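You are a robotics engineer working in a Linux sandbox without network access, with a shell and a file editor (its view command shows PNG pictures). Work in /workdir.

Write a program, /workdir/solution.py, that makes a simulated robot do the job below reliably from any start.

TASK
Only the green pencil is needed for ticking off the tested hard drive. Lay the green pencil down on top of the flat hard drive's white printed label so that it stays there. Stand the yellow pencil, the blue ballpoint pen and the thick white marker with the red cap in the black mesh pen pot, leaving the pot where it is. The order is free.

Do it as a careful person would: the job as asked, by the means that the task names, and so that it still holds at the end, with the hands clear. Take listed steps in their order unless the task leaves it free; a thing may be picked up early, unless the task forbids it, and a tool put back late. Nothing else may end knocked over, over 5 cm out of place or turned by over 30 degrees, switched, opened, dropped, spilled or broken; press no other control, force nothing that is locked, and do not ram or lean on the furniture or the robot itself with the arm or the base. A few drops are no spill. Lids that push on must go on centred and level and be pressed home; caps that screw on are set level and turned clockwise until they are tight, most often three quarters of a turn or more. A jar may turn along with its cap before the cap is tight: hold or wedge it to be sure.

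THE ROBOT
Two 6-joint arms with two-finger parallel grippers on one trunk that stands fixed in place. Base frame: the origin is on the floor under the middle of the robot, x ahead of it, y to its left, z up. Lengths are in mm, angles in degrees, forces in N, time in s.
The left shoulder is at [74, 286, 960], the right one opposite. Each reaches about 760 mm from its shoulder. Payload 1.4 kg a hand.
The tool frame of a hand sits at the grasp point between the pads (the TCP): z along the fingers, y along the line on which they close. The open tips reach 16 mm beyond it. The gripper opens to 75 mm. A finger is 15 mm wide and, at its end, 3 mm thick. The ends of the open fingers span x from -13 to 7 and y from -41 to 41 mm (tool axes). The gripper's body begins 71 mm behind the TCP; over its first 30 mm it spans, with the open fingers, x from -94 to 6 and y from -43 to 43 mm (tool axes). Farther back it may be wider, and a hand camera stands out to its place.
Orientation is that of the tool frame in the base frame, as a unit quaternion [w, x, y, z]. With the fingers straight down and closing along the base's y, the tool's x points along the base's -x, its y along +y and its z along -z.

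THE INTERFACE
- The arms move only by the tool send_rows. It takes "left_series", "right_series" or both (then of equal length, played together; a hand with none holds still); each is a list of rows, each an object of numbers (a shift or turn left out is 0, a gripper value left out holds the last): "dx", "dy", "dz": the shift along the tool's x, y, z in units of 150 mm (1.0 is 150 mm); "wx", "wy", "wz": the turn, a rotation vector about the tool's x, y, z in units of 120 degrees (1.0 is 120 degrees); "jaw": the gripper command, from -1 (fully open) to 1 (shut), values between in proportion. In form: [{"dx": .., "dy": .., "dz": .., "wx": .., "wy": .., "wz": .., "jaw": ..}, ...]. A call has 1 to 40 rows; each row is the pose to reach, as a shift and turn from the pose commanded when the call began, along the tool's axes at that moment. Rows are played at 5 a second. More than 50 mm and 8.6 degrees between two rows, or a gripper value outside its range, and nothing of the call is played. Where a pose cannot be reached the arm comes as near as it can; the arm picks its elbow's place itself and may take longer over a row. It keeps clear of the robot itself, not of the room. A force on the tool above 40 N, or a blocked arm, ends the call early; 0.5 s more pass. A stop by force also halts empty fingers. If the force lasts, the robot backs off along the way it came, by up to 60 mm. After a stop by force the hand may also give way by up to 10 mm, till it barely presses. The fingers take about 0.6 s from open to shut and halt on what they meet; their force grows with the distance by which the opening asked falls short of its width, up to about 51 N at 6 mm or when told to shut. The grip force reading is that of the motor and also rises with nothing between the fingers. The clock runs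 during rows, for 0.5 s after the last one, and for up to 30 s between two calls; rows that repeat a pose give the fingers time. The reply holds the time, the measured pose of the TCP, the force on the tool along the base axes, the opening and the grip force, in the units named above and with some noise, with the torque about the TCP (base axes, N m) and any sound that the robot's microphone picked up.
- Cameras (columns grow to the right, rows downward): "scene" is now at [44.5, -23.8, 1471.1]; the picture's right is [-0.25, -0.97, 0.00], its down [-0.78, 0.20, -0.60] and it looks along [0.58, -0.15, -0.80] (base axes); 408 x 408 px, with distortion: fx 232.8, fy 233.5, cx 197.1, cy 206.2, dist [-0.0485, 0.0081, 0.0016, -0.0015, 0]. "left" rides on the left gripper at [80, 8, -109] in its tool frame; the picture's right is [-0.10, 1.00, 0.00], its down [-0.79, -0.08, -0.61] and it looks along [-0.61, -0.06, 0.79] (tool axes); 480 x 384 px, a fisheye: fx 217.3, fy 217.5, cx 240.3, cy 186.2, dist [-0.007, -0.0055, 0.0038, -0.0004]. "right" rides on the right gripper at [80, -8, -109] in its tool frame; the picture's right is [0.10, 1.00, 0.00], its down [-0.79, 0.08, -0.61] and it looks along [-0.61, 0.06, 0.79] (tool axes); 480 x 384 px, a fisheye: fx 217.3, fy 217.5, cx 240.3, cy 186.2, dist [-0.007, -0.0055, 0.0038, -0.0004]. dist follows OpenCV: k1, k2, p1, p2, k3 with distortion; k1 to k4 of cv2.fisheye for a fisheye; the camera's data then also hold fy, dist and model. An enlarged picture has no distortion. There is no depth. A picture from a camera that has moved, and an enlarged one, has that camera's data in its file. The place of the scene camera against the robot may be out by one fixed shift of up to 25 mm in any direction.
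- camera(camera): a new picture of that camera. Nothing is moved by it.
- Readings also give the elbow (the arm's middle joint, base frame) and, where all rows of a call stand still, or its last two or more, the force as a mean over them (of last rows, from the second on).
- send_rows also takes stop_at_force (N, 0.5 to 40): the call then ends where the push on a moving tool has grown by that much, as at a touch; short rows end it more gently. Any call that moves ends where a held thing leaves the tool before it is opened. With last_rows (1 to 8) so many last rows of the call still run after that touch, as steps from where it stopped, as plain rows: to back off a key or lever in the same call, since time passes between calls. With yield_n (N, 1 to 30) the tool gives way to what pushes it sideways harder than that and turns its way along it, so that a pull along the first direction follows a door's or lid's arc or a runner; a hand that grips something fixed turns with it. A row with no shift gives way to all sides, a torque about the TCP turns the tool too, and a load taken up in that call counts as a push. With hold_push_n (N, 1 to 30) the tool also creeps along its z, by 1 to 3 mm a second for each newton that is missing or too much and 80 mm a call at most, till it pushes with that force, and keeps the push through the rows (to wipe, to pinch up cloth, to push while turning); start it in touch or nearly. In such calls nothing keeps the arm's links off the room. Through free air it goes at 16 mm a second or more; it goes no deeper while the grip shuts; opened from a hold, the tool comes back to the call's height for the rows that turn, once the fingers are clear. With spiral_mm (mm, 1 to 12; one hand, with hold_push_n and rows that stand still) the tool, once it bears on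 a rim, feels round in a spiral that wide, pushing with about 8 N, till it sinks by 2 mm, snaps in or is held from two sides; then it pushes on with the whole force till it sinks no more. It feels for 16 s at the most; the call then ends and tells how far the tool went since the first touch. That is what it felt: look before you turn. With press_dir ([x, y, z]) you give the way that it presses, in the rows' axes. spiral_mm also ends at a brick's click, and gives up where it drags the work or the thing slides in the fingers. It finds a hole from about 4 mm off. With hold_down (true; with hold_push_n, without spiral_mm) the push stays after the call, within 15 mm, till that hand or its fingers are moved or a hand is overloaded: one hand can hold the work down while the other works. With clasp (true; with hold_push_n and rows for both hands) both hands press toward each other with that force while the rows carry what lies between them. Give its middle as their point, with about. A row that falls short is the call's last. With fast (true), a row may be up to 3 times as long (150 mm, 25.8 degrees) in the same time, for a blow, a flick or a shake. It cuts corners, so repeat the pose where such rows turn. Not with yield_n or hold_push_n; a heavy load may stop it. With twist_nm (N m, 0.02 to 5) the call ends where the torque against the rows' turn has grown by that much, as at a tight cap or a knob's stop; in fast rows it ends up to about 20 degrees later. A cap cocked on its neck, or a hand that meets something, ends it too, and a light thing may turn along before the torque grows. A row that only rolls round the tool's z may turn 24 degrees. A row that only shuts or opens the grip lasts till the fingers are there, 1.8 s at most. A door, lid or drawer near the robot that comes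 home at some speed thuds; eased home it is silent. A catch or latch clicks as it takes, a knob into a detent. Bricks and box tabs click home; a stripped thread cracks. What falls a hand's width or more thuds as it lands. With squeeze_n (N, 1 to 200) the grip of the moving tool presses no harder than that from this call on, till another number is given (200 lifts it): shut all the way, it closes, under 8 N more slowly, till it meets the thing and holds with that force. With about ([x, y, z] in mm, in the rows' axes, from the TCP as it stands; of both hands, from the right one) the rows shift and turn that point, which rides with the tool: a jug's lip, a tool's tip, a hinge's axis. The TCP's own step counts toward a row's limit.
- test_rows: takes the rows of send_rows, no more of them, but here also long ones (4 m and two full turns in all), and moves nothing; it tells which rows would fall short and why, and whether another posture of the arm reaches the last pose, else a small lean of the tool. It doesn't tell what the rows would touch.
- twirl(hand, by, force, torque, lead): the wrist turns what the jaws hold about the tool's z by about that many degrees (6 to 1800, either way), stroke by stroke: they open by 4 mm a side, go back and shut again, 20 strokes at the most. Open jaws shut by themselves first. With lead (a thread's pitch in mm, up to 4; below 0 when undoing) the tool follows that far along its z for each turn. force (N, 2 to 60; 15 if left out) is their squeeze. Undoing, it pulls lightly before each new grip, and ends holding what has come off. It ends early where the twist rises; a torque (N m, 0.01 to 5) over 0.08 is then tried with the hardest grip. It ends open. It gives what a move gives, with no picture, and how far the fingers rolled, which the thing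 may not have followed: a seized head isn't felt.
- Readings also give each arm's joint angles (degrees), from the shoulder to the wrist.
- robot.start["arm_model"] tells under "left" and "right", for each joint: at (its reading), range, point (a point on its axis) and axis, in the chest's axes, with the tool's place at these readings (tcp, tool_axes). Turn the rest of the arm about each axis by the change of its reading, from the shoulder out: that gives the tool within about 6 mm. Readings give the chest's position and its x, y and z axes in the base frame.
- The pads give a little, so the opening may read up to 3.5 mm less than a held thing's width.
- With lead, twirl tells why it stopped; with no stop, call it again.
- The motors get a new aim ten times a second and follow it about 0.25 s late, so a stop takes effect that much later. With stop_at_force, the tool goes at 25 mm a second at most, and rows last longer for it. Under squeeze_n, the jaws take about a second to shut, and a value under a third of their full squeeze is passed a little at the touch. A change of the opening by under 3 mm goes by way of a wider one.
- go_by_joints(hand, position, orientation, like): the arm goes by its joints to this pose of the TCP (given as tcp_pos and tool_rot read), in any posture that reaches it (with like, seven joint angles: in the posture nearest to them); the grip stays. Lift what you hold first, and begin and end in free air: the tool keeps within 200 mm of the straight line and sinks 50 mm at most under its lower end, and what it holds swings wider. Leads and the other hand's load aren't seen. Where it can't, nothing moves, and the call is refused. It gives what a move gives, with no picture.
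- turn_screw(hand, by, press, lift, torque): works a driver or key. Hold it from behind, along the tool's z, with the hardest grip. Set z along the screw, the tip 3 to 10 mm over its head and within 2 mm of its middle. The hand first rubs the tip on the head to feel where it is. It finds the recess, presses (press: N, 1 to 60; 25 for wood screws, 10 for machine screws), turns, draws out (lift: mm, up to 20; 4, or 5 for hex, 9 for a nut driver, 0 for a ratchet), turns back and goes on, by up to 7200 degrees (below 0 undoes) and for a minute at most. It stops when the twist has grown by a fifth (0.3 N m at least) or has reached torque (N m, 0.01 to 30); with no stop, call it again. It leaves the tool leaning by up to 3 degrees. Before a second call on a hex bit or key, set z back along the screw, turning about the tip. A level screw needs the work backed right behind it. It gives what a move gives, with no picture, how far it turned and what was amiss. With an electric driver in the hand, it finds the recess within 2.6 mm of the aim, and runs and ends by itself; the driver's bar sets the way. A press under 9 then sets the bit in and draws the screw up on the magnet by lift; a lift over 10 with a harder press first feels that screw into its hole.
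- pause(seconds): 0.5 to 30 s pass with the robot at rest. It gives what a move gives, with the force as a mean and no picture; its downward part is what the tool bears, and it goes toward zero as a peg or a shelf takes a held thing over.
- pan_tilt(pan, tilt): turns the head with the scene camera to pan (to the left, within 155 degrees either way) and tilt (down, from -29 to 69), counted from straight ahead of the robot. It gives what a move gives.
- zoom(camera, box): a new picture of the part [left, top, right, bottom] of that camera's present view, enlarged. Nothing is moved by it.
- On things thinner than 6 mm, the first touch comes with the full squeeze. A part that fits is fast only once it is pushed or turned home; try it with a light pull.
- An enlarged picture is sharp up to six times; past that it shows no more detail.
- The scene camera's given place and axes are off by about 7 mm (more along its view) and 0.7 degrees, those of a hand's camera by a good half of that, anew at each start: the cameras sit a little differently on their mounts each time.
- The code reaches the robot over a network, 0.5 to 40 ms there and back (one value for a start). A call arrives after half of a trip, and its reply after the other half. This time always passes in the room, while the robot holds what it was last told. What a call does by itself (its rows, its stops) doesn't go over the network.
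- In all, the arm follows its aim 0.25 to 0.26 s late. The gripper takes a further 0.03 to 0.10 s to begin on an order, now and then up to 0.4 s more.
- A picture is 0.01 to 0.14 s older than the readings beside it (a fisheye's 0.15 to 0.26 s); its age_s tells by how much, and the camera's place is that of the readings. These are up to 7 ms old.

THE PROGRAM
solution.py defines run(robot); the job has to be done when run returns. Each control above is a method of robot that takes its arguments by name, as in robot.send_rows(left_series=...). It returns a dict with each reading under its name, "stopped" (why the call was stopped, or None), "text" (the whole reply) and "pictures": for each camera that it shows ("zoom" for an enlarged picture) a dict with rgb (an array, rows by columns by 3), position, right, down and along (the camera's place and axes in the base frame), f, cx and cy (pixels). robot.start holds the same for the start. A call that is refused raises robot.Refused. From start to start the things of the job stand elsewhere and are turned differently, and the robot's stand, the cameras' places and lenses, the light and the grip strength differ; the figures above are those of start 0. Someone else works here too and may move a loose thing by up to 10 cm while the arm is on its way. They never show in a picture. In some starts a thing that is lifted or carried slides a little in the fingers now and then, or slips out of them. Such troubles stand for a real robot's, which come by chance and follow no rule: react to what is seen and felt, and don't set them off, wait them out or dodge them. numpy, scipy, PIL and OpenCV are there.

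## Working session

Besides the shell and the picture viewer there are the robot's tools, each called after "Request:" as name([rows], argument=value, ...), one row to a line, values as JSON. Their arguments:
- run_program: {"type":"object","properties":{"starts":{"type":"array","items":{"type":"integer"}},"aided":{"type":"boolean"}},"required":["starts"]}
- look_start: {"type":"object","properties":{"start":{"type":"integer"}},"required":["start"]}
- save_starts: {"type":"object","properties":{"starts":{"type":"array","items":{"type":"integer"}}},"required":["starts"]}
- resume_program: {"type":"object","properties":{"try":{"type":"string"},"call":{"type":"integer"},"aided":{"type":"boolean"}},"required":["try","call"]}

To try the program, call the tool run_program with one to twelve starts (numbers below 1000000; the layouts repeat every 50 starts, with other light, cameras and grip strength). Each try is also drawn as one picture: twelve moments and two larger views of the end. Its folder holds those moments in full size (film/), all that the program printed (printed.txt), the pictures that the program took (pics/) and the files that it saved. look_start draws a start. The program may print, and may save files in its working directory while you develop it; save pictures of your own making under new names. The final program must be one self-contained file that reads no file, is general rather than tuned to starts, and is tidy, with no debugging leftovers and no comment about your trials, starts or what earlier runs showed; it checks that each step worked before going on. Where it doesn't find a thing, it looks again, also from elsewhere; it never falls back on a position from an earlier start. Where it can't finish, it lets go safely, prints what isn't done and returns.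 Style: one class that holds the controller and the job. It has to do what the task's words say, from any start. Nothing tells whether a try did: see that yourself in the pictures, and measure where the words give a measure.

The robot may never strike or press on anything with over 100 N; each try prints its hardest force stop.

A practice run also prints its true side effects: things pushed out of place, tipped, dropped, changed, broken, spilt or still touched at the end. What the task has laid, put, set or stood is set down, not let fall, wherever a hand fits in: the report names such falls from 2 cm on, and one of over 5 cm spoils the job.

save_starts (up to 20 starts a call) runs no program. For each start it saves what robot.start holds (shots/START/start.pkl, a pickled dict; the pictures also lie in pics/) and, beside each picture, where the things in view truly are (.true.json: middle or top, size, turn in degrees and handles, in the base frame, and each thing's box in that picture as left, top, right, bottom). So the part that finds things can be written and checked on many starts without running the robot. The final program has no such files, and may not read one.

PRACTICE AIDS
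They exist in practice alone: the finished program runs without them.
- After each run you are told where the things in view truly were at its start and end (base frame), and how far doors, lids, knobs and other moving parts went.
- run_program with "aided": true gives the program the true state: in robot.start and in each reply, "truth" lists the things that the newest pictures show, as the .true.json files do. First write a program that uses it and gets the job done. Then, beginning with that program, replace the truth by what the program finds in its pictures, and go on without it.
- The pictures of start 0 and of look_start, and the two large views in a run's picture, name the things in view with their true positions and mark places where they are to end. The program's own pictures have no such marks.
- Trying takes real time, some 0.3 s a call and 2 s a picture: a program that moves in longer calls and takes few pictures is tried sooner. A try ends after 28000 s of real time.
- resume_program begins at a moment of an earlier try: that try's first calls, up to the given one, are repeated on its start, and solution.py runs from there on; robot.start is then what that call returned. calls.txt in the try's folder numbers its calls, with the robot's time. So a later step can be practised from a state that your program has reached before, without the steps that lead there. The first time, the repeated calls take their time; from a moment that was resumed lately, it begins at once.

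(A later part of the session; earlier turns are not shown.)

Request:
run_program(starts=[114,123,100,15,102,17,151,154,156,159,162,163], aided=false)

```text
start 114: the program ran to its end; ended at 638 s after 427 calls; force stops 0; side effects: none; picture: runs/017_start114/film.png
truly, at the start (base frame, mm): pencil middle [540.0, -275.0, 764.0], turned -129.0 degrees; hard drive middle [590.0, -60.0, 764.0], turned -39.0 degrees; pencil middle [478.0, 144.0, 764.0], turned 86.0 degrees; pot of pens top [606.0, 118.0, 764.0], turned -178.0 degrees; pen middle [589.0, 37.0, 765.0], turned 178.0 degrees; marker pen middle [536.0, 375.0, 769.0], turned -176.0 degrees; pen middle [590.0, 142.0, 835.0], turned -58.0 degrees; pen middle [620.0, 93.0, 835.0], turned 118.0 degrees; pen pot middle [606.0, 118.0, 809.0], turned -178.0 degrees; rechargeable cell middle [716.0, -86.0, 767.0], turned -82.0 degrees; rechargeable cell middle [728.0, -119.0, 767.0], turned -113.0 degrees
truly, at the end (base frame, mm): pencil middle [593.0, -63.0, 772.0], turned 156.0 degrees; hard drive middle [590.0, -60.0, 764.0], turned -39.0 degrees; pencil middle [616.0, 147.0, 849.0], turned -102.0 degrees; pot of pens top [606.0, 118.0, 764.0], turned -178.0 degrees; pen middle [630.0, 116.0, 833.0], turned 176.0 degrees; marker pen middle [592.0, 107.0, 831.0], turned 79.0 degrees; solder reel middle [638.0, -568.0, 793.0], turned -90.0 degrees; caddy screw middle [592.0, -632.0, 790.0], turned to 0.0 degrees (shut 0.0, open 720.0); laptop fan wheel middle [499.0, -654.0, 785.0], turned to 0.0 degrees (shut 0.0, open 360.0); dust brush middle [674.0, -392.0, 765.0], turned 90.0 degrees; card reader middle [676.0, -590.0, 764.0], turned 77.0 degrees; space key middle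 [711.0, -584.0, 776.0], slid to -0.0 (shut 0.0, open 3.0); drive caddy middle [616.0, -694.0, 785.0], turned -96.0 degrees; blue power board middle [730.0, -330.0, 779.0], turned -90.0 degrees
truly, parts that move: laptop fan wheel turns from 0 (shut) to 360 (open) degrees: 0 at the start, 0 to 0 on the way, 0 at the end; space key slides from 0 (shut) to 3 (open) mm: -0 at the start, -0 to -0 on the way, -0 at the end; caddy screw turns from 0 (shut) to 720 (open) degrees: 0 at the start, 0 to 0 on the way, 0 at the end; caddy screw turns from 0 (shut) to 720 (open) degrees: 0 at the start, 0 to 0 on the way, 0 at the end; first control key slides from 0 (shut) to 3 (open) mm: -0 at the start, -0 to -0 on the way, -0 at the end; menu key slides from 0 (shut) to 3 (open) mm: -0 at the start, -0 to -0 on the way, -0 at the end; alt key slides from 0 (shut) to 3 (open) mm: -0 at the start, -0 to -0 on the way, -0 at the end; first shift key slides from 0 (shut) to 3 (open) mm: -0 at the start, -0 to -0 on the way, -0 at the end
[427] Done.

start 123: the program ran to its end; ended at 706 s after 471 calls; force stops 0; side effects: none; picture: runs/017_start123/film.png
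truly, at the start (base frame, mm): pencil middle [462.0, -199.0, 764.0], turned 61.0 degrees; hard drive middle [591.0, -207.0, 764.0], turned 50.0 degrees; pencil middle [447.0, 4.0, 764.0], turned 64.0 degrees; pot of pens top [597.0, 104.0, 764.0], turned -12.0 degrees; pen middle [610.0, -56.0, 765.0], turned 126.0 degrees; marker pen middle [533.0, 366.0, 769.0], turned 164.0 degrees; laptop fan wheel middle [499.0, -654.0, 785.0], turned to 0.0 degrees (shut 0.0, open 360.0); pen middle [589.0, 131.0, 835.0], turned -76.0 degrees; pen middle [607.0, 77.0, 835.0], turned 108.0 degrees; pen pot middle [597.0, 104.0, 809.0], turned -12.0 degrees; solder reel middle [638.0, -568.0, 793.0], turned -90.0 degrees; memory module middle [493.0, -790.0, 782.0], turned -96.0 degrees
truly, at the end (base frame, mm): pencil middle [595.0, -205.0, 772.0], turned 34.0 degrees; hard drive middle [591.0, -207.0, 764.0], turned 50.0 degrees; pencil middle [626.0, 93.0, 849.0], turned 148.0 degrees; pot of pens top [597.0, 104.0, 764.0], turned -12.0 degrees; pen middle [613.0, 121.0, 832.0], turned -128.0 degrees; marker pen middle [583.0, 96.0, 831.0], turned 14.0 degrees; solder reel middle [638.0, -568.0, 793.0], turned -90.0 degrees; laptop fan wheel middle [499.0, -654.0, 785.0], turned to 0.0 degrees (shut 0.0, open 360.0); dust brush middle [674.0, -392.0, 765.0], turned 90.0 degrees
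truly, parts that move: laptop fan wheel turns from 0 (shut) to 360 (open) degrees: 0 at the start, 0 to 0 on the way, 0 at the end; battery lock slider slides from 0 (shut) to 3 (open) mm: 0 at the start, 0 to 0 on the way, 0 at the end; caddy screw turns from 0 (shut) to 720 (open) degrees: 0 at the start, 0 to 0 on the way, 0 at the end; memory test key slides from 0 (shut) to 2 (open) mm: -0 at the start, -0 to -0 on the way, -0 at the end; brass wool slides from 0 (shut) to 11 (open) mm: -0 at the start, -0 to -0 on the way, -0 at the end; clone key slides from 0 (shut) to 2 (open) mm: -0 at the start, -0 to -0 on the way, -0 at the end; first contact spring slides from 0 (shut) to 2 (open) mm: -0 at the start, -0 to -0 on the way, -0 at the end; second contact spring slides from 0 (shut) to 2 (open) mm: -0 at the start, -0 to -0 on the way, -0 at the end
[86] Trying again: the left hand has lost the blue ballpoint pen
[128] Trying again: the left hand has lost the blue ballpoint pen
[471] Done.

start 100: the program ran to its end; ended at 560 s after 376 calls; force stops 0; side effects: none; picture: runs/017_start100/film.png
truly, at the start (base frame, mm): pencil middle [415.0, -151.0, 764.0], turned 88.0 degrees; hard drive middle [597.0, -298.0, 764.0], turned 80.0 degrees; pencil middle [433.0, 26.0, 764.0], turned -63.0 degrees; pot of pens top [571.0, 38.0, 764.0], turned 174.0 degrees; pen middle [505.0, -141.0, 765.0], turned 154.0 degrees; marker pen middle [580.0, 158.0, 769.0], turned 16.0 degrees; pen middle [558.0, 64.0, 835.0], turned -66.0 degrees; pen middle [582.0, 12.0, 835.0], turned 110.0 degrees; pen pot middle [571.0, 38.0, 809.0], turned 174.0 degrees; memory module middle [696.0, 162.0, 765.0], turned -90.0 degrees; rechargeable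 cell middle [716.0, -136.0, 767.0], turned -82.0 degrees; antistatic tray middle [715.0, 160.0, 767.0], turned -90.0 degrees; rechargeable cell middle [728.0, -169.0, 767.0], turned -113.0 degrees
truly, at the end (base frame, mm): pencil middle [593.0, -293.0, 772.0], turned 68.0 degrees; hard drive middle [597.0, -298.0, 764.0], turned 80.0 degrees; pencil middle [601.0, 30.0, 849.0], turned 157.0 degrees; pot of pens top [571.0, 38.0, 764.0], turned 174.0 degrees; pen middle [584.0, 56.0, 831.0], turned -115.0 degrees; marker pen middle [554.0, 30.0, 831.0], turned 42.0 degrees; cleaning swab middle [685.0, 412.0, 763.0], turned -87.0 degrees; flux remover beaker middle [785.0, 402.0, 823.0], turned -90.0 degrees
truly, parts that move: memory test key slides from 0 (shut) to 2 (open) mm: -0 at the start, -0 to -0 on the way, -0 at the end; brass wool slides from 0 (shut) to 11 (open) mm: -0 at the start, -0 to -0 on the way, -0 at the end; clone key slides from 0 (shut) to 2 (open) mm: -0 at the start, -0 to -0 on the way, -0 at the end; drive dock switch turns from -12 (shut) to 12 (open) degrees: -12 at the start, -12 to -12 on the way, -12 at the end; first contact spring slides from 0 (shut) to 2 (open) mm: -0 at the start, -0 to -0 on the way, -0 at the end; second contact spring slides from 0 (shut) to 2 (open) mm: -0 at the start, -0 to -0 on the way, -0 at the end; first control key slides from 0 (shut) to 3 (open) mm: -0 at the start, -0 to -0 on the way, -0 at the end
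[376] Done.

start 15: the program ran to its end; ended at 565 s after 392 calls; force stops 0; side effects: none; picture: runs/017_start15/film.png
truly, at the start (base frame, mm): pencil middle [431.0, -169.0, 764.0], turned -118.0 degrees; hard drive middle [555.0, -272.0, 764.0], turned -27.0 degrees; pencil middle [450.0, 77.0, 764.0], turned 68.0 degrees; pot of pens top [594.0, 181.0, 764.0], turned -149.0 degrees; pen middle [564.0, -42.0, 765.0], turned 14.0 degrees; marker pen middle [493.0, 290.0, 769.0], turned -167.0 degrees; pen middle [568.0, 194.0, 835.0], turned -29.0 degrees; pen pot middle [594.0, 181.0, 809.0], turned -149.0 degrees; pen middle [618.0, 166.0, 835.0], turned 147.0 degrees; laptop fan wheel middle [499.0, -704.0, 785.0], turned to 0.0 degrees (shut 0.0, open 360.0); memory module middle [696.0, 162.0, 765.0], turned -90.0 degrees; solder reel middle [638.0, -618.0, 793.0], turned -90.0 degrees; antistatic tray middle [715.0, 160.0, 767.0], turned -90.0 degrees
truly, at the end (base frame, mm): pencil middle [557.0, -272.0, 772.0], turned 153.0 degrees; hard drive middle [555.0, -272.0, 764.0], turned -27.0 degrees; pencil middle [600.0, 211.0, 849.0], turned -94.0 degrees; pot of pens top [594.0, 181.0, 764.0], turned -149.0 degrees; pen middle [618.0, 182.0, 832.0], turned -180.0 degrees; marker pen middle [586.0, 163.0, 831.0], turned 100.0 degrees; pen middle [569.0, 194.0, 834.0], turned -30.0 degrees
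truly, parts that move: laptop fan wheel turns from 0 (shut) to 360 (open) degrees: 0 at the start, 0 to 0 on the way, 0 at the end; first contact spring slides from 0 (shut) to 2 (open) mm: -0 at the start, -0 to -0 on the way, -0 at the end; second contact spring slides from 0 (shut) to 2 (open) mm: -0 at the start, -0 to -0 on the way, -0 at the end; memory test key slides from 0 (shut) to 2 (open) mm: -0 at the start, -0 to -0 on the way, -0 at the end; brass wool slides from 0 (shut) to 11 (open) mm: -0 at the start, -0 to -0 on the way, -0 at the end; first control key slides from 0 (shut) to 3 (open) mm: -0 at the start, -0 to -0 on the way, -0 at the end; battery lock slider slides from 0 (shut) to 3 (open) mm: 0 at the start, 0 to 0 on the way, 0 at the end
[392] Done.

start 102: the program ran to its end; ended at 559 s after 374 calls; force stops 0; side effects: none; picture: runs/017_start102/film.png
truly, at the start (base frame, mm): pencil middle [593.0, -284.0, 764.0], turned 35.0 degrees; hard drive middle [667.0, -122.0, 764.0], turned 87.0 degrees; pencil middle [498.0, 81.0, 764.0], turned 92.0 degrees; pot of pens top [642.0, 224.0, 764.0], turned 126.0 degrees; pen middle [585.0, -22.0, 765.0], turned 104.0 degrees; marker pen middle [497.0, 256.0, 769.0], turned -35.0 degrees; pen middle [630.0, 199.0, 835.0], turned 62.0 degrees; pen middle [653.0, 251.0, 835.0], turned -114.0 degrees; pen pot middle [642.0, 224.0, 809.0], turned 126.0 degrees; laptop fan wheel middle [549.0, -655.0, 785.0], turned to 0.0 degrees (shut 0.0, open 360.0)
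truly, at the end (base frame, mm): pencil middle [667.0, -116.0, 772.0], turned 42.0 degrees; hard drive middle [666.0, -122.0, 764.0], turned 87.0 degrees; pencil middle [624.0, 249.0, 849.0], turned 131.0 degrees; pot of pens top [642.0, 224.0, 764.0], turned 126.0 degrees; pen middle [637.0, 227.0, 823.0], turned 11.0 degrees; marker pen middle [663.0, 211.0, 831.0], turned -62.0 degrees; pen middle [653.0, 250.0, 834.0], turned -114.0 degrees; battery lock slider middle [509.0, -631.0, 791.0], slid to 0.0 (shut 0.0, open 3.0); pen middle [630.0, 199.0, 835.0], turned 61.0 degrees; laptop fan wheel middle [549.0, -655.0, 785.0], turned to 0.0 degrees (shut 0.0, open 360.0)
truly, parts that move: laptop fan wheel turns from 0 (shut) to 360 (open) degrees: 0 at the start, 0 to 0 on the way, 0 at the end; battery lock slider slides from 0 (shut) to 3 (open) mm: 0 at the start, 0 to 0 on the way, 0 at the end; brass wool slides from 0 (shut) to 11 (open) mm: -0 at the start, -0 to -0 on the way, -0 at the end; memory test key slides from 0 (shut) to 2 (open) mm: -0 at the start, -0 to -0 on the way, -0 at the end; first contact spring slides from 0 (shut) to 2 (open) mm: -0 at the start, -0 to -0 on the way, -0 at the end; second contact spring slides from 0 (shut) to 2 (open) mm: -0 at the start, -0 to -0 on the way, -0 at the end; first control key slides from 0 (shut) to 3 (open) mm: -0 at the start, -0 to -0 on the way, -0 at the end; first shift key slides from 0 (shut) to 3 (open) mm: -0 at the start, -0 to -0 on the way, -0 at the end
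[116] Trying again: the left hand has lost the white marker
[374] Done.

start 17: the program ran to its end; ended at 441 s after 280 calls; force stops 0; side effects: none; picture: runs/017_start17/film.png
truly, at the start (base frame, mm): pencil middle [498.0, -254.0, 764.0], turned -152.0 degrees; hard drive middle [612.0, -74.0, 764.0], turned 158.0 degrees; pencil middle [469.0, 113.0, 764.0], turned 91.0 degrees; pot of pens top [549.0, 102.0, 764.0], turned -97.0 degrees; pen middle [502.0, -27.0, 765.0], turned 85.0 degrees; marker pen middle [497.0, 284.0, 769.0], turned -74.0 degrees; pen middle [523.0, 89.0, 835.0], turned 23.0 degrees; pen middle [575.0, 112.0, 835.0], turned -161.0 degrees; pen pot middle [549.0, 102.0, 809.0], turned -97.0 degrees; laptop fan wheel middle [499.0, -654.0, 785.0], turned to 0.0 degrees (shut 0.0, open 360.0); memory module middle [696.0, 212.0, 765.0], turned -90.0 degrees; antistatic tray middle [715.0, 210.0, 767.0], turned -90.0 degrees; memory module middle [734.0, 206.0, 765.0], turned -90.0 degrees; solder reel middle [638.0, -568.0, 793.0], turned -90.0 degrees
truly, at the end (base frame, mm): pencil middle [609.0, -71.0, 772.0], turned -172.0 degrees; hard drive middle [613.0, -71.0, 764.0], turned 157.0 degrees; pencil middle [565.0, 89.0, 838.0], turned 141.0 degrees; pot of pens top [549.0, 102.0, 764.0], turned -97.0 degrees; pen middle [544.0, 93.0, 823.0], turned 123.0 degrees; marker pen middle [543.0, 125.0, 831.0], turned -77.0 degrees; battery lock slider middle [459.0, -631.0, 791.0], slid to 0.0 (shut 0.0, open 3.0)
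truly, parts that move: laptop fan wheel turns from 0 (shut) to 360 (open) degrees: 0 at the start, 0 to 0 on the way, 0 at the end; battery lock slider slides from 0 (shut) to 3 (open) mm: 0 at the start, 0 to 0 on the way, 0 at the end; memory test key slides from 0 (shut) to 2 (open) mm: -0 at the start, -0 to -0 on the way, -0 at the end; brass wool slides from 0 (shut) to 11 (open) mm: -0 at the start, -0 to -0 on the way, -0 at the end; second contact spring slides from 0 (shut) to 2 (open) mm: -0 at the start, -0 to -0 on the way, -0 at the end; first contact spring slides from 0 (shut) to 2 (open) mm: -0 at the start, -0 to -0 on the way, -0 at the end; clone key slides from 0 (shut) to 2 (open) mm: -0 at the start, -0 to -0 on the way, -0 at the end; first control key slides from 0 (shut) to 3 (open) mm: -0 at the start, -0 to -0 on the way, -0 at the end
[280] Done.

start 151: the program ran to its end; ended at 560 s after 378 calls; force stops 0; side effects: none; picture: runs/017_start151/film.png
truly, at the start (base frame, mm): pencil middle [440.0, -310.0, 764.0], turned 86.0 degrees; hard drive middle [583.0, -244.0, 764.0], turned 167.0 degrees; pencil middle [429.0, -21.0, 764.0], turned 78.0 degrees; pot of pens top [617.0, -22.0, 764.0], turned 174.0 degrees; pen middle [511.0, -83.0, 765.0], turned 79.0 degrees; marker pen middle [481.0, 155.0, 769.0], turned -180.0 degrees; pen middle [604.0, 4.0, 835.0], turned -66.0 degrees; pen pot middle [617.0, -22.0, 809.0], turned 174.0 degrees; pen middle [628.0, -48.0, 835.0], turned 110.0 degrees; dust brush middle [674.0, -442.0, 765.0], turned 90.0 degrees
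truly, at the end (base frame, mm): pencil middle [577.0, -242.0, 772.0], turned 167.0 degrees; hard drive middle [583.0, -244.0, 764.0], turned 167.0 degrees; pencil middle [634.0, 4.0, 850.0], turned 63.0 degrees; pot of pens top [617.0, -22.0, 764.0], turned 174.0 degrees; pen middle [641.0, -22.0, 833.0], turned -177.0 degrees; marker pen middle [600.0, -31.0, 831.0], turned 10.0 degrees; dust brush middle [674.0, -442.0, 765.0], turned 90.0 degrees; solder reel middle [638.0, -618.0, 793.0], turned -90.0 degrees; laptop fan wheel middle [499.0, -704.0, 785.0], turned to 0.0 degrees (shut 0.0, open 360.0); cleaning swab middle [685.0, 412.0, 763.0], turned -87.0 degrees
truly, parts that move: battery lock slider slides from 0 (shut) to 3 (open) mm: 0 at the start, 0 to 0 on the way, 0 at the end; laptop fan wheel turns from 0 (shut) to 360 (open) degrees: 0 at the start, 0 to 0 on the way, 0 at the end; memory test key slides from 0 (shut) to 2 (open) mm: -0 at the start, -0 to -0 on the way, -0 at the end; first contact spring slides from 0 (shut) to 2 (open) mm: -0 at the start, -0 to -0 on the way, -0 at the end; brass wool slides from 0 (shut) to 11 (open) mm: -0 at the start, -0 to -0 on the way, -0 at the end; second contact spring slides from 0 (shut) to 2 (open) mm: -0 at the start, -0 to -0 on the way, -0 at the end; drive dock switch turns from -12 (shut) to 12 (open) degrees: -12 at the start, -12 to -12 on the way, -12 at the end; clone key slides from 0 (shut) to 2 (open) mm: -0 at the start, -0 to -0 on the way, -0 at the end
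[378] Done.

start 154: the program ran to its end; ended at 500 s after 326 calls; force stops 0; side effects: none; picture: runs/017_start154/film.png
truly, at the start (base frame, mm): pencil middle [478.0, -309.0, 764.0], turned -92.0 degrees; hard drive middle [568.0, -295.0, 764.0], turned -40.0 degrees; pencil middle [447.0, 131.0, 764.0], turned 128.0 degrees; pot of pens top [592.0, 30.0, 764.0], turned 98.0 degrees; pen middle [535.0, -125.0, 765.0], turned -75.0 degrees; marker pen middle [478.0, 284.0, 769.0], turned 126.0 degrees; pen middle [569.0, 13.0, 835.0], turned 34.0 degrees; pen pot middle [592.0, 30.0, 809.0], turned 98.0 degrees; pen middle [614.0, 48.0, 835.0], turned -142.0 degrees; rechargeable cell middle [716.0, -136.0, 767.0], turned -82.0 degrees; memory module middle [696.0, 162.0, 765.0], turned -90.0 degrees
truly, at the end (base frame, mm): pencil middle [570.0, -299.0, 772.0], turned 118.0 degrees; hard drive middle [566.0, -297.0, 764.0], turned -40.0 degrees; pencil middle [580.0, 15.0, 837.0], turned 13.0 degrees; pot of pens top [592.0, 30.0, 764.0], turned 98.0 degrees; pen middle [600.0, 23.0, 825.0], turned 146.0 degrees; marker pen middle [606.0, 38.0, 827.0], turned 144.0 degrees; dust brush middle [674.0, -442.0, 765.0], turned 90.0 degrees; solder reel middle [638.0, -618.0, 793.0], turned -90.0 degrees
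truly, parts that move: battery lock slider slides from 0 (shut) to 3 (open) mm: 0 at the start, 0 to 0 on the way, 0 at the end; memory test key slides from 0 (shut) to 2 (open) mm: -0 at the start, -0 to -0 on the way, -0 at the end; brass wool slides from 0 (shut) to 11 (open) mm: -0 at the start, -0 to -0 on the way, -0 at the end; first contact spring slides from 0 (shut) to 2 (open) mm: -0 at the start, -0 to -0 on the way, -0 at the end; clone key slides from 0 (shut) to 2 (open) mm: -0 at the start, -0 to -0 on the way, -0 at the end; second contact spring slides from 0 (shut) to 2 (open) mm: -0 at the start, -0 to -0 on the way, -0 at the end; drive dock switch turns from -12 (shut) to 12 (open) degrees: -12 at the start, -12 to -12 on the way, -12 at the end; first control key slides from 0 (shut) to 3 (open) mm: -0 at the start, -0 to -0 on the way, -0 at the end
[326] Done.

start 156: the program ran to its end; ended at 568 s after 380 calls; force stops 0; side effects: none; picture: runs/017_start156/film.png
truly, at the start (base frame, mm): pencil middle [488.0, -312.0, 764.0], turned -103.0 degrees; hard drive middle [603.0, -256.0, 764.0], turned 1.0 degrees; pencil middle [445.0, 48.0, 764.0], turned -46.0 degrees; pot of pens top [582.0, 70.0, 764.0], turned -109.0 degrees; pen middle [554.0, -78.0, 765.0], turned 150.0 degrees; marker pen middle [490.0, 211.0, 769.0], turned -118.0 degrees; battery lock slider middle [459.0, -681.0, 791.0], slid to 0.0 (shut 0.0, open 3.0); pen middle [554.0, 63.0, 835.0], turned 11.0 degrees; laptop fan wheel middle [499.0, -704.0, 785.0], turned to 0.0 degrees (shut 0.0, open 360.0); pen pot middle [582.0, 70.0, 809.0], turned -109.0 degrees; pen middle [610.0, 75.0, 835.0], turned -173.0 degrees; solder reel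 middle [638.0, -618.0, 793.0], turned -90.0 degrees; memory module middle [493.0, -840.0, 782.0], turned -96.0 degrees; memory module middle [503.0, -841.0, 786.0], turned -96.0 degrees; drive caddy middle [616.0, -744.0, 785.0], turned -96.0 degrees; laptop lid middle [534.0, -834.0, 764.0], turned to -0.0 degrees (shut 0.0, open 130.0)
truly, at the end (base frame, mm): pencil middle [610.0, -255.0, 772.0], turned -178.0 degrees; hard drive middle [603.0, -256.0, 764.0], turned 1.0 degrees; pencil middle [594.0, 99.0, 848.0], turned -125.0 degrees; pot of pens top [582.0, 70.0, 764.0], turned -109.0 degrees; pen middle [568.0, 87.0, 832.0], turned -42.0 degrees; marker pen middle [590.0, 48.0, 831.0], turned 10.0 degrees; dust brush middle [674.0, -442.0, 765.0], turned 90.0 degrees; solder reel middle [638.0, -618.0, 793.0], turned -90.0 degrees; laptop fan wheel middle [499.0, -704.0, 785.0], turned to 0.0 degrees (shut 0.0, open 360.0); blue power board middle [730.0, -380.0, 779.0], turned -90.0 degrees
truly, parts that move: battery lock slider slides from 0 (shut) to 3 (open) mm: 0 at the start, 0 to 0 on the way, 0 at the end; laptop fan wheel turns from 0 (shut) to 360 (open) degrees: 0 at the start, 0 to 0 on the way, 0 at the end; laptop lid turns from 0 (shut) to 130 (open) degrees: -0 at the start, -0 to -0 on the way, -0 at the end; first control key slides from 0 (shut) to 3 (open) mm: -0 at the start, -0 to -0 on the way, -0 at the end; caddy screw turns from 0 (shut) to 720 (open) degrees: 0 at the start, 0 to 0 on the way, 0 at the end; menu key slides from 0 (shut) to 3 (open) mm: -0 at the start, -0 to -0 on the way, -0 at the end; memory test key slides from 0 (shut) to 2 (open) mm: -0 at the start, -0 to -0 on the way, -0 at the end; alt key slides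 from 0 (shut) to 3 (open) mm: -0 at the start, -0 to -0 on the way, -0 at the end
[157] Trying again: the left hand has lost the white marker
[380] Done.

start 159: the program ran to its end; ended at 423 s after 279 calls; force stops 0; side effects: none; picture: runs/017_start159/film.png
truly, at the start (base frame, mm): pencil middle [398.0, -101.0, 764.0], turned 115.0 degrees; hard drive middle [583.0, -171.0, 764.0], turned -79.0 degrees; pencil middle [389.0, 84.0, 764.0], turned 70.0 degrees; pen middle [471.0, -143.0, 765.0], turned 99.0 degrees; marker pen middle [428.0, 242.0, 769.0], turned 28.0 degrees; pen middle [567.0, -19.0, 835.0], turned 17.0 degrees; pen pot middle [594.0, -10.0, 809.0], turned 81.0 degrees; pen middle [620.0, 1.0, 835.0], turned -159.0 degrees; rechargeable cell middle [666.0, -86.0, 767.0], turned -82.0 degrees; rechargeable cell middle [678.0, -119.0, 767.0], turned -113.0 degrees; dust brush middle [624.0, -392.0, 765.0], turned 90.0 degrees; board holder middle [680.0, -330.0, 770.0], turned -90.0 degrees; iron cord middle [720.0, -205.0, 771.0]
truly, at the end (base frame, mm): pencil middle [582.0, -173.0, 772.0], turned 79.0 degrees; hard drive middle [581.0, -171.0, 764.0], turned -79.0 degrees; pencil middle [619.0, -29.0, 849.0], turned 145.0 degrees; pot of pens top [594.0, -10.0, 764.0], turned 81.0 degrees; pen middle [588.0, -31.0, 832.0], turned 69.0 degrees; marker pen middle [589.0, 4.0, 831.0], turned -79.0 degrees; solder reel middle [588.0, -568.0, 793.0], turned -90.0 degrees; caddy screw middle [542.0, -632.0, 790.0], turned to 0.0 degrees (shut 0.0, open 720.0); laptop fan wheel middle [449.0, -654.0, 785.0], turned to 0.0 degrees (shut 0.0, open 360.0)
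truly, parts that move: battery lock slider slides from 0 (shut) to 3 (open) mm: 0 at the start, 0 to 0 on the way, 0 at the end; laptop fan wheel turns from 0 (shut) to 360 (open) degrees: 0 at the start, 0 to 0 on the way, 0 at the end; caddy screw turns from 0 (shut) to 720 (open) degrees: 0 at the start, 0 to 0 on the way, 0 at the end; first contact spring slides from 0 (shut) to 2 (open) mm: -0 at the start, -0 to -0 on the way, -0 at the end; second contact spring slides from 0 (shut) to 2 (open) mm: -0 at the start, -0 to -0 on the way, -0 at the end; memory test key slides from 0 (shut) to 2 (open) mm: -0 at the start, -0 to -0 on the way, -0 at the end; brass wool slides from 0 (shut) to 11 (open) mm: -0 at the start, -0 to -0 on the way, -0 at the end; drive dock switch turns from -12 (shut) to 12 (open) degrees: -12 at the start, -12 to -12 on the way, -12 at the end
[279] Done.

start 162: the program ran to its end; ended at 830 s after 555 calls; force stops 0; side effects: none; picture: runs/017_start162/film.png
truly, at the start (base frame, mm): pencil middle [464.0, -281.0, 764.0], turned -136.0 degrees; hard drive middle [596.0, -171.0, 764.0], turned 94.0 degrees; pencil middle [449.0, 84.0, 764.0], turned -24.0 degrees; pot of pens top [567.0, -27.0, 764.0], turned 168.0 degrees; pen middle [433.0, -120.0, 765.0], turned -167.0 degrees; marker pen middle [456.0, 233.0, 769.0], turned -74.0 degrees; pen middle [557.0, 0.0, 835.0], turned -72.0 degrees; pen middle [575.0, -54.0, 835.0], turned 104.0 degrees; pen pot middle [567.0, -27.0, 809.0], turned 168.0 degrees; dust brush middle [624.0, -392.0, 765.0], turned 90.0 degrees; memory module middle [646.0, 212.0, 765.0], turned -90.0 degrees; rechargeable cell middle [666.0, -86.0, 767.0], turned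 -82.0 degrees; rechargeable cell middle [678.0, -119.0, 767.0], turned -113.0 degrees; antistatic tray middle [665.0, 210.0, 767.0], turned -90.0 degrees; blue power board middle [680.0, -330.0, 779.0], turned -90.0 degrees; board holder middle [680.0, -330.0, 770.0], turned -90.0 degrees
truly, at the end (base frame, mm): pencil middle [595.0, -165.0, 772.0], turned -115.0 degrees; hard drive middle [595.0, -171.0, 764.0], turned 94.0 degrees; pencil middle [584.0, -2.0, 848.0], turned -116.0 degrees; pot of pens top [567.0, -27.0, 764.0], turned 168.0 degrees; pen middle [585.0, -42.0, 832.0], turned 142.0 degrees; marker pen middle [550.0, -34.0, 831.0], turned 19.0 degrees; cleaning swab middle [635.0, 462.0, 763.0], turned -87.0 degrees; solder reel middle [588.0, -568.0, 793.0], turned -90.0 degrees; flux remover beaker middle [735.0, 452.0, 823.0], turned -90.0 degrees; laptop fan wheel middle [449.0, -654.0, 785.0], turned to 0.0 degrees (shut 0.0, open 360.0); dust brush middle [624.0, -392.0, 765.0], turned 90.0 degrees; first control key middle [674.0, -472.0, 776.0], slid to -0.0 (shut 0.0, open 3.0)
truly, parts that move: battery lock slider slides from 0 (shut) to 3 (open) mm: 0 at the start, 0 to 0 on the way, 0 at the end; laptop fan wheel turns from 0 (shut) to 360 (open) degrees: 0 at the start, 0 to 0 on the way, 0 at the end; first control key slides from 0 (shut) to 3 (open) mm: -0 at the start, -0 to -0 on the way, -0 at the end; caddy screw turns from 0 (shut) to 720 (open) degrees: 0 at the start, 0 to 0 on the way, 0 at the end; menu key slides from 0 (shut) to 3 (open) mm: -0 at the start, -0 to -0 on the way, -0 at the end; first contact spring slides from 0 (shut) to 2 (open) mm: -0 at the start, -0 to -0 on the way, -0 at the end; second contact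 spring slides from 0 (shut) to 2 (open) mm: -0 at the start, -0 to -0 on the way, -0 at the end; memory test key slides from 0 (shut) to 2 (open) mm: -0 at the start, -0 to -0 on the way, -0 at the end
[85] Trying again: the left hand has lost the blue ballpoint pen
[127] Trying again: the left hand has missed the blue ballpoint pen
[386] Trying again: something is in the way of the left hand
[431] Trying again: something is in the way of the left hand
[555] Done.

start 163: the program ran to its end; ended at 492 s after 326 calls; force stops 0; side effects: none; picture: runs/017_start163/film.png
truly, at the start (base frame, mm): pencil middle [468.0, -203.0, 764.0], turned -144.0 degrees; hard drive middle [593.0, -46.0, 764.0], turned 113.0 degrees; pencil middle [451.0, 230.0, 764.0], turned -115.0 degrees; pot of pens top [611.0, 129.0, 764.0], turned 67.0 degrees; pen middle [505.0, 39.0, 765.0], turned -82.0 degrees; marker pen middle [495.0, 381.0, 769.0], turned -167.0 degrees; pen middle [583.0, 126.0, 835.0], turned 3.0 degrees; pen pot middle [611.0, 129.0, 809.0], turned 67.0 degrees; pen middle [639.0, 134.0, 835.0], turned -173.0 degrees; memory module middle [696.0, 262.0, 765.0], turned -90.0 degrees; antistatic tray middle [715.0, 260.0, 767.0], turned -90.0 degrees
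truly, at the end (base frame, mm): pencil middle [593.0, -39.0, 772.0], turned -156.0 degrees; hard drive middle [593.0, -46.0, 764.0], turned 113.0 degrees; pencil middle [598.0, 149.0, 841.0], turned -52.0 degrees; pot of pens top [611.0, 129.0, 764.0], turned 67.0 degrees; pen middle [613.0, 133.0, 822.0], turned -110.0 degrees; marker pen middle [618.0, 107.0, 831.0], turned 77.0 degrees; battery lock slider middle [459.0, -581.0, 791.0], slid to 0.0 (shut 0.0, open 3.0); laptop fan wheel middle [499.0, -604.0, 785.0], turned to 0.0 degrees (shut 0.0, open 360.0); caddy screw middle [592.0, -582.0, 790.0], turned to 0.0 degrees (shut 0.0, open 720.0); solder reel middle [638.0, -518.0, 793.0], turned -90.0 degrees; cleaning swab middle [685.0, 512.0, 763.0], turned -87.0 degrees
truly, parts that move: laptop fan wheel turns from 0 (shut) to 360 (open) degrees: 0 at the start, 0 to 0 on the way, 0 at the end; battery lock slider slides from 0 (shut) to 3 (open) mm: 0 at the start, 0 to 0 on the way, 0 at the end; caddy screw turns from 0 (shut) to 720 (open) degrees: 0 at the start, 0 to 0 on the way, 0 at the end; caddy screw turns from 0 (shut) to 720 (open) degrees: 0 at the start, 0 to 0 on the way, 0 at the end; caddy screw turns from 0 (shut) to 720 (open) degrees: 0 at the start, 0 to 0 on the way, 0 at the end; memory test key slides from 0 (shut) to 2 (open) mm: -0 at the start, -0 to -0 on the way, -0 at the end; first contact spring slides from 0 (shut) to 2 (open) mm: -0 at the start, -0 to -0 on the way, -0 at the end; brass wool slides from 0 (shut) to 11 (open) mm: -0 at the start, -0 to -0 on the way, -0 at the end
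[326] Done.
```

```bash
cd /workdir && wc -l solution.py && for s in 102 17 154 163; do d=runs/017_start$s; echo "== $d"; grep "release\|held \|standing\|insertion" $d/log.txt | sed -E 's/black [^;]*(; |$)//; s/ \[[^]]*\] shift/ sh/; s/ way .*//' | cut -c1-170; done
```

```text
1616 solution.py
== runs/017_start102
[23] standing red 0.86 21@58>32@62 7deg ; 
[46]   insertion cost 5.4 gap 9 az 32 tilt 92
[54] held blue 0.68 sh [ 3.4 -1.1 -3.7] 1.9deg 
[54]   insertion cost 5.6 gap 10 az 32 tilt 92
[75]   release blue 3@88>24@-178 14deg 
[98] standing red 0.85 21@58>32@62 7deg ; blue 0.66 4@115>32@-169 19deg 
[116] STOP stopped in row 9 (left hand): the held thing left the tool; the commanded pose is now the measured one
[140] standing red 0.84 21@58>32@62 7deg ; blue 0.66 4@115>32@-169 19deg 
[206]   insertion cost 9.5 gap 0 az -40 tilt 60
[215] held marker 0.64 sh [-0.4  3.  -1.4] 1.0deg 
[215]   insertion cost 9.6 gap 0 az -40 tilt 60
[235]   release marker 24@-30>24@-34 1deg 
[258] standing red 0.82 21@58>32@62 7deg ; blue 0.47 34@3>31@-176 35deg ; marker 0.61 24@-30>24@-34 1deg 
[276]   insertion cost 0.0 gap 19 az -58 tilt 89
[286] held yellow 0.61 sh [-0.4 -8.7  0.3] 3.5deg 
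[286]   insertion cost 0.7 gap 19 az -58 tilt 88
[304]   release yellow 12@130>27@128 9deg 
[327] standing red 0.82 21@58>32@62 7deg ; blue 0.46 34@3>31@-176 35deg ; marker 0.58 24@-30>24@-34 1deg ; yellow 0.67 14@126>33@128 12deg 
== runs/017_start17
[23] standing red 0.86 22@-158>32@-154 7deg ; 
[41]   insertion cost 0.2 gap 10 az 92 tilt 83
[51] held blue 0.68 sh [-10.6  -3.6   4.3] 2.1deg 
[51]   insertion cost 1.2 gap 10 az 92 tilt 83
[69]   release blue 2@-95>25@-102 14deg 
[92] standing red 0.88 22@-158>32@-154 7deg ; blue 0.70 2@180>30@-105 17deg 
[110]   insertion cost 0.0 gap 12 az -70 tilt 91
[126] held marker 0.66 sh [-4.1 -9.3 -0.9] 6.8deg 
[126]   insertion cost 1.3 gap 13 az -70 tilt 84
[143]   release marker 20@116>22@114 1deg 
[166] standing red 0.83 22@-158>32@-154 7deg ; blue 0.66 2@180>30@-105 17deg ; marker 0.65 20@116>22@114 1deg 
[182]   insertion cost 0.1 gap 13 az -46 tilt 83
[191] held yellow 0.72 sh [-4.2 -2.8  0.1] 1.5deg 
[191]   insertion cost 0.7 gap 13 az -46 tilt 83
[211]   release yellow 17@-46>29@-47 7deg 
[234] standing red 0.88 21@-151>32@-157 7deg ; blue 0.57 35@133>30@-75 34deg ; marker 0.53 20@116>22@114 1deg ; yellow 0.48 25@137>33@-39 31deg 
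== runs/017_start154
[23] standing red 0.84 19@48>32@40 8deg ; 
[43]   insertion cost 0.0 gap 14 az 66 tilt 97
[52] held blue 0.63 sh [  4.8   4.1 -10.7] 2.6deg 
[52]   insertion cost 0.6 gap 11 az 66 tilt 97
[69]   release blue 3@-11>26@-7 14deg 
[92] standing red 0.83 22@33>32@35 6deg ; blue 0.69 11@-7>30@-11 11deg 
[108]   insertion cost 0.0 gap 13 az -52 tilt 91
[117] held marker 0.60 sh [-12.6  -7.3  12.3] 5.9deg 
[117]   insertion cost 2.8 gap 10 az -52 tilt 86
[136]   release marker 19@115>21@117 2deg 
[159] standing red 0.67 22@33>32@35 6deg ; blue 0.70 11@-13>30@-7 12deg ; marker 0.68 17@104>20@110 2deg 
[219]   insertion cost 0.0 gap 12 az -76 tilt 83
[229] held yellow 0.71 sh [-19.7  -2.7   8.6] 2.6deg 
[229]   insertion cost 3.5 gap 9 az -70 tilt 81
[249]   release yellow 17@-67>28@-73 7deg 
[272] standing red 0.71 22@33>32@35 6deg ; blue 0.60 27@149>30@-35 31deg ; marker 0.60 30@117>25@-6 27deg ; yellow 0.36 35@-3>32@-143 34deg 
== runs/017_start163
[23] standing red 0.90 19@-5>32@7 8deg ; 
[41]   insertion cost 0.0 gap 14 az -61 tilt 77
[50] held blue 0.78 sh [-0.3 -7.6 -2.4] 3.7deg 
[50]   insertion cost 0.5 gap 15 az -62 tilt 75
[69]   release blue 4@37>26@53 14deg 
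[92] standing red 0.72 19@-5>32@7 8deg ; blue 0.75 3@-0>28@77 16deg 
[155]   insertion cost 1.1 gap 10 az 62 tilt 81
[164] held marker 0.58 sh [-9.7  7.9 -1.7] 1.6deg 
[164]   insertion cost 1.3 gap 10 az 62 tilt 80
[184]   release marker 19@-78>21@-82 2deg 
[207] standing red 0.64 19@-5>32@7 8deg ; blue 0.75 3@-0>28@77 16deg ; marker 0.76 25@-77>24@-69 2deg 
[227]   insertion cost 0.0 gap 20 az -70 tilt 87
[236] held yellow 0.75 sh [ 3.4  2.5 -3.8] 2.5deg 
[236]   insertion cost 0.6 gap 19 az -70 tilt 86
[255]   release yellow 13@112>26@118 8deg 
[278] standing red 0.79 19@-5>32@7 8deg ; blue 0.65 34@-111>32@72 35deg ; marker 0.68 25@-77>24@-69 2deg ; yellow 0.49 16@-46>33@125 28deg 
```

```bash
cd /workdir && sed -n '/^\[8[0-9]\]/,$p' runs/017_start162/log.txt | grep -v "  look\|survey" | sed -E 's/black [^;]*(; |$)//; s/ F \[.*\]//' | cut -c1-150 | awk 'NR<=16 || /^\[(3[4-9]|4[0-9]|50)[0-9]\]/'
```

```text
[82] touch [ 0.  -1.3  0.9] [ 0.1 -0.1  0.2] lag 8.0
[83] grip 11.4 24.1
[84]   insertion cost 1.8 gap 8 az -86 tilt 98 way [ 0.1 -0.   1. ]
[85] STOP stopped in row 11 (left hand): the held thing left the tool; the commanded pose is now the measured one
[85] PRINT Trying again: the left hand has lost the blue ballpoint pen
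[109] standing red 0.82 17@118>31@109 9deg 
[111] PLAN blue left -1 pitch -10.0  2s
[114]   seen blue 0.85 [-0.4 -0.8  0. ] -0.8
[125] touch [ 0.5 -1.5  6.9] [-0.9 -0.4  0.3] lag 3.2
[126] grip 0.0 43.3
[127] PRINT Trying again: the left hand has missed the blue ballpoint pen
[144] PLAN marker left 1 pitch 0.0  5s
[147]   seen marker 0.91 [0.4 1.  0. ] 0.1
[158] touch [-0.1  0.1 -0.5] [ 0.1  0.2 -0.1] lag 6.6
[159] grip 16.1 19.9
[160]   insertion cost 0.4 gap 11 az 20 tilt 91 way [-0. -0.  1.]
[346] PLAN blue left -1 pitch -10.0  1s
[349]   seen blue 0.86 [-0.2 -1.2  0. ] -0.8
[365] touch [ 2.4 -4.7  3.8] [-1.3 -0.9  0. ] lag 10.6
[366] grip 7.9 42.4
[367]   insertion cost 6.7 gap 2 az -87 tilt 97 way [ 0.1 -0.   1. ]
[376] held blue 0.76 [0.72, 0.85, 0.86] shift [  8.4 -19.7  -3.1] 1.1deg 
[376]   insertion cost 6.9 gap 1 az -87 tilt 93 way [ 0.1 -0.1  1. ]
[386] PRINT Trying again: something is in the way of the left hand
[387] grip 7.7 42.2
[412] standing red 0.57 17@118>31@109 9deg ; marker 0.75 19@-155>21@-158 1deg ; yellow 0.55 11@45>32@49 13deg 
[413]   insertion cost 7.4 gap 0 az -87 tilt 94 way [ 0.1 -0.1  1. ]
[422] held blue 0.80 [0.73, 0.86, 0.82] shift [1.1 2.6 0. ] 2.3deg 
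[422]   insertion cost 7.3 gap 1 az -88 tilt 92 way [ 0.1 -0.1  1. ]
[431] PRINT Trying again: something is in the way of the left hand
[432] grip 7.7 41.2
[457] standing red 0.75 17@118>31@109 9deg ; marker 0.76 19@-155>21@-158 1deg ; yellow 0.61 10@38>34@52 14deg 
[471] touch [0.5 1.  3.7] [ 0.   0.3 -0. ] lag 7.9
[486] PLAN blue left 1 pitch -10.0  2s
[489]   seen blue 0.87 [-0.3 -1.9  0. ] -0.2
[500] touch [ 0.2  0.3 -2.5] [0.  0.3 0.1] lag 5.9
[501] grip 11.0 25.0
[502]   insertion cost 6.8 gap 3 az -93 tilt 98 way [ 0.1 -0.   1. ]
```

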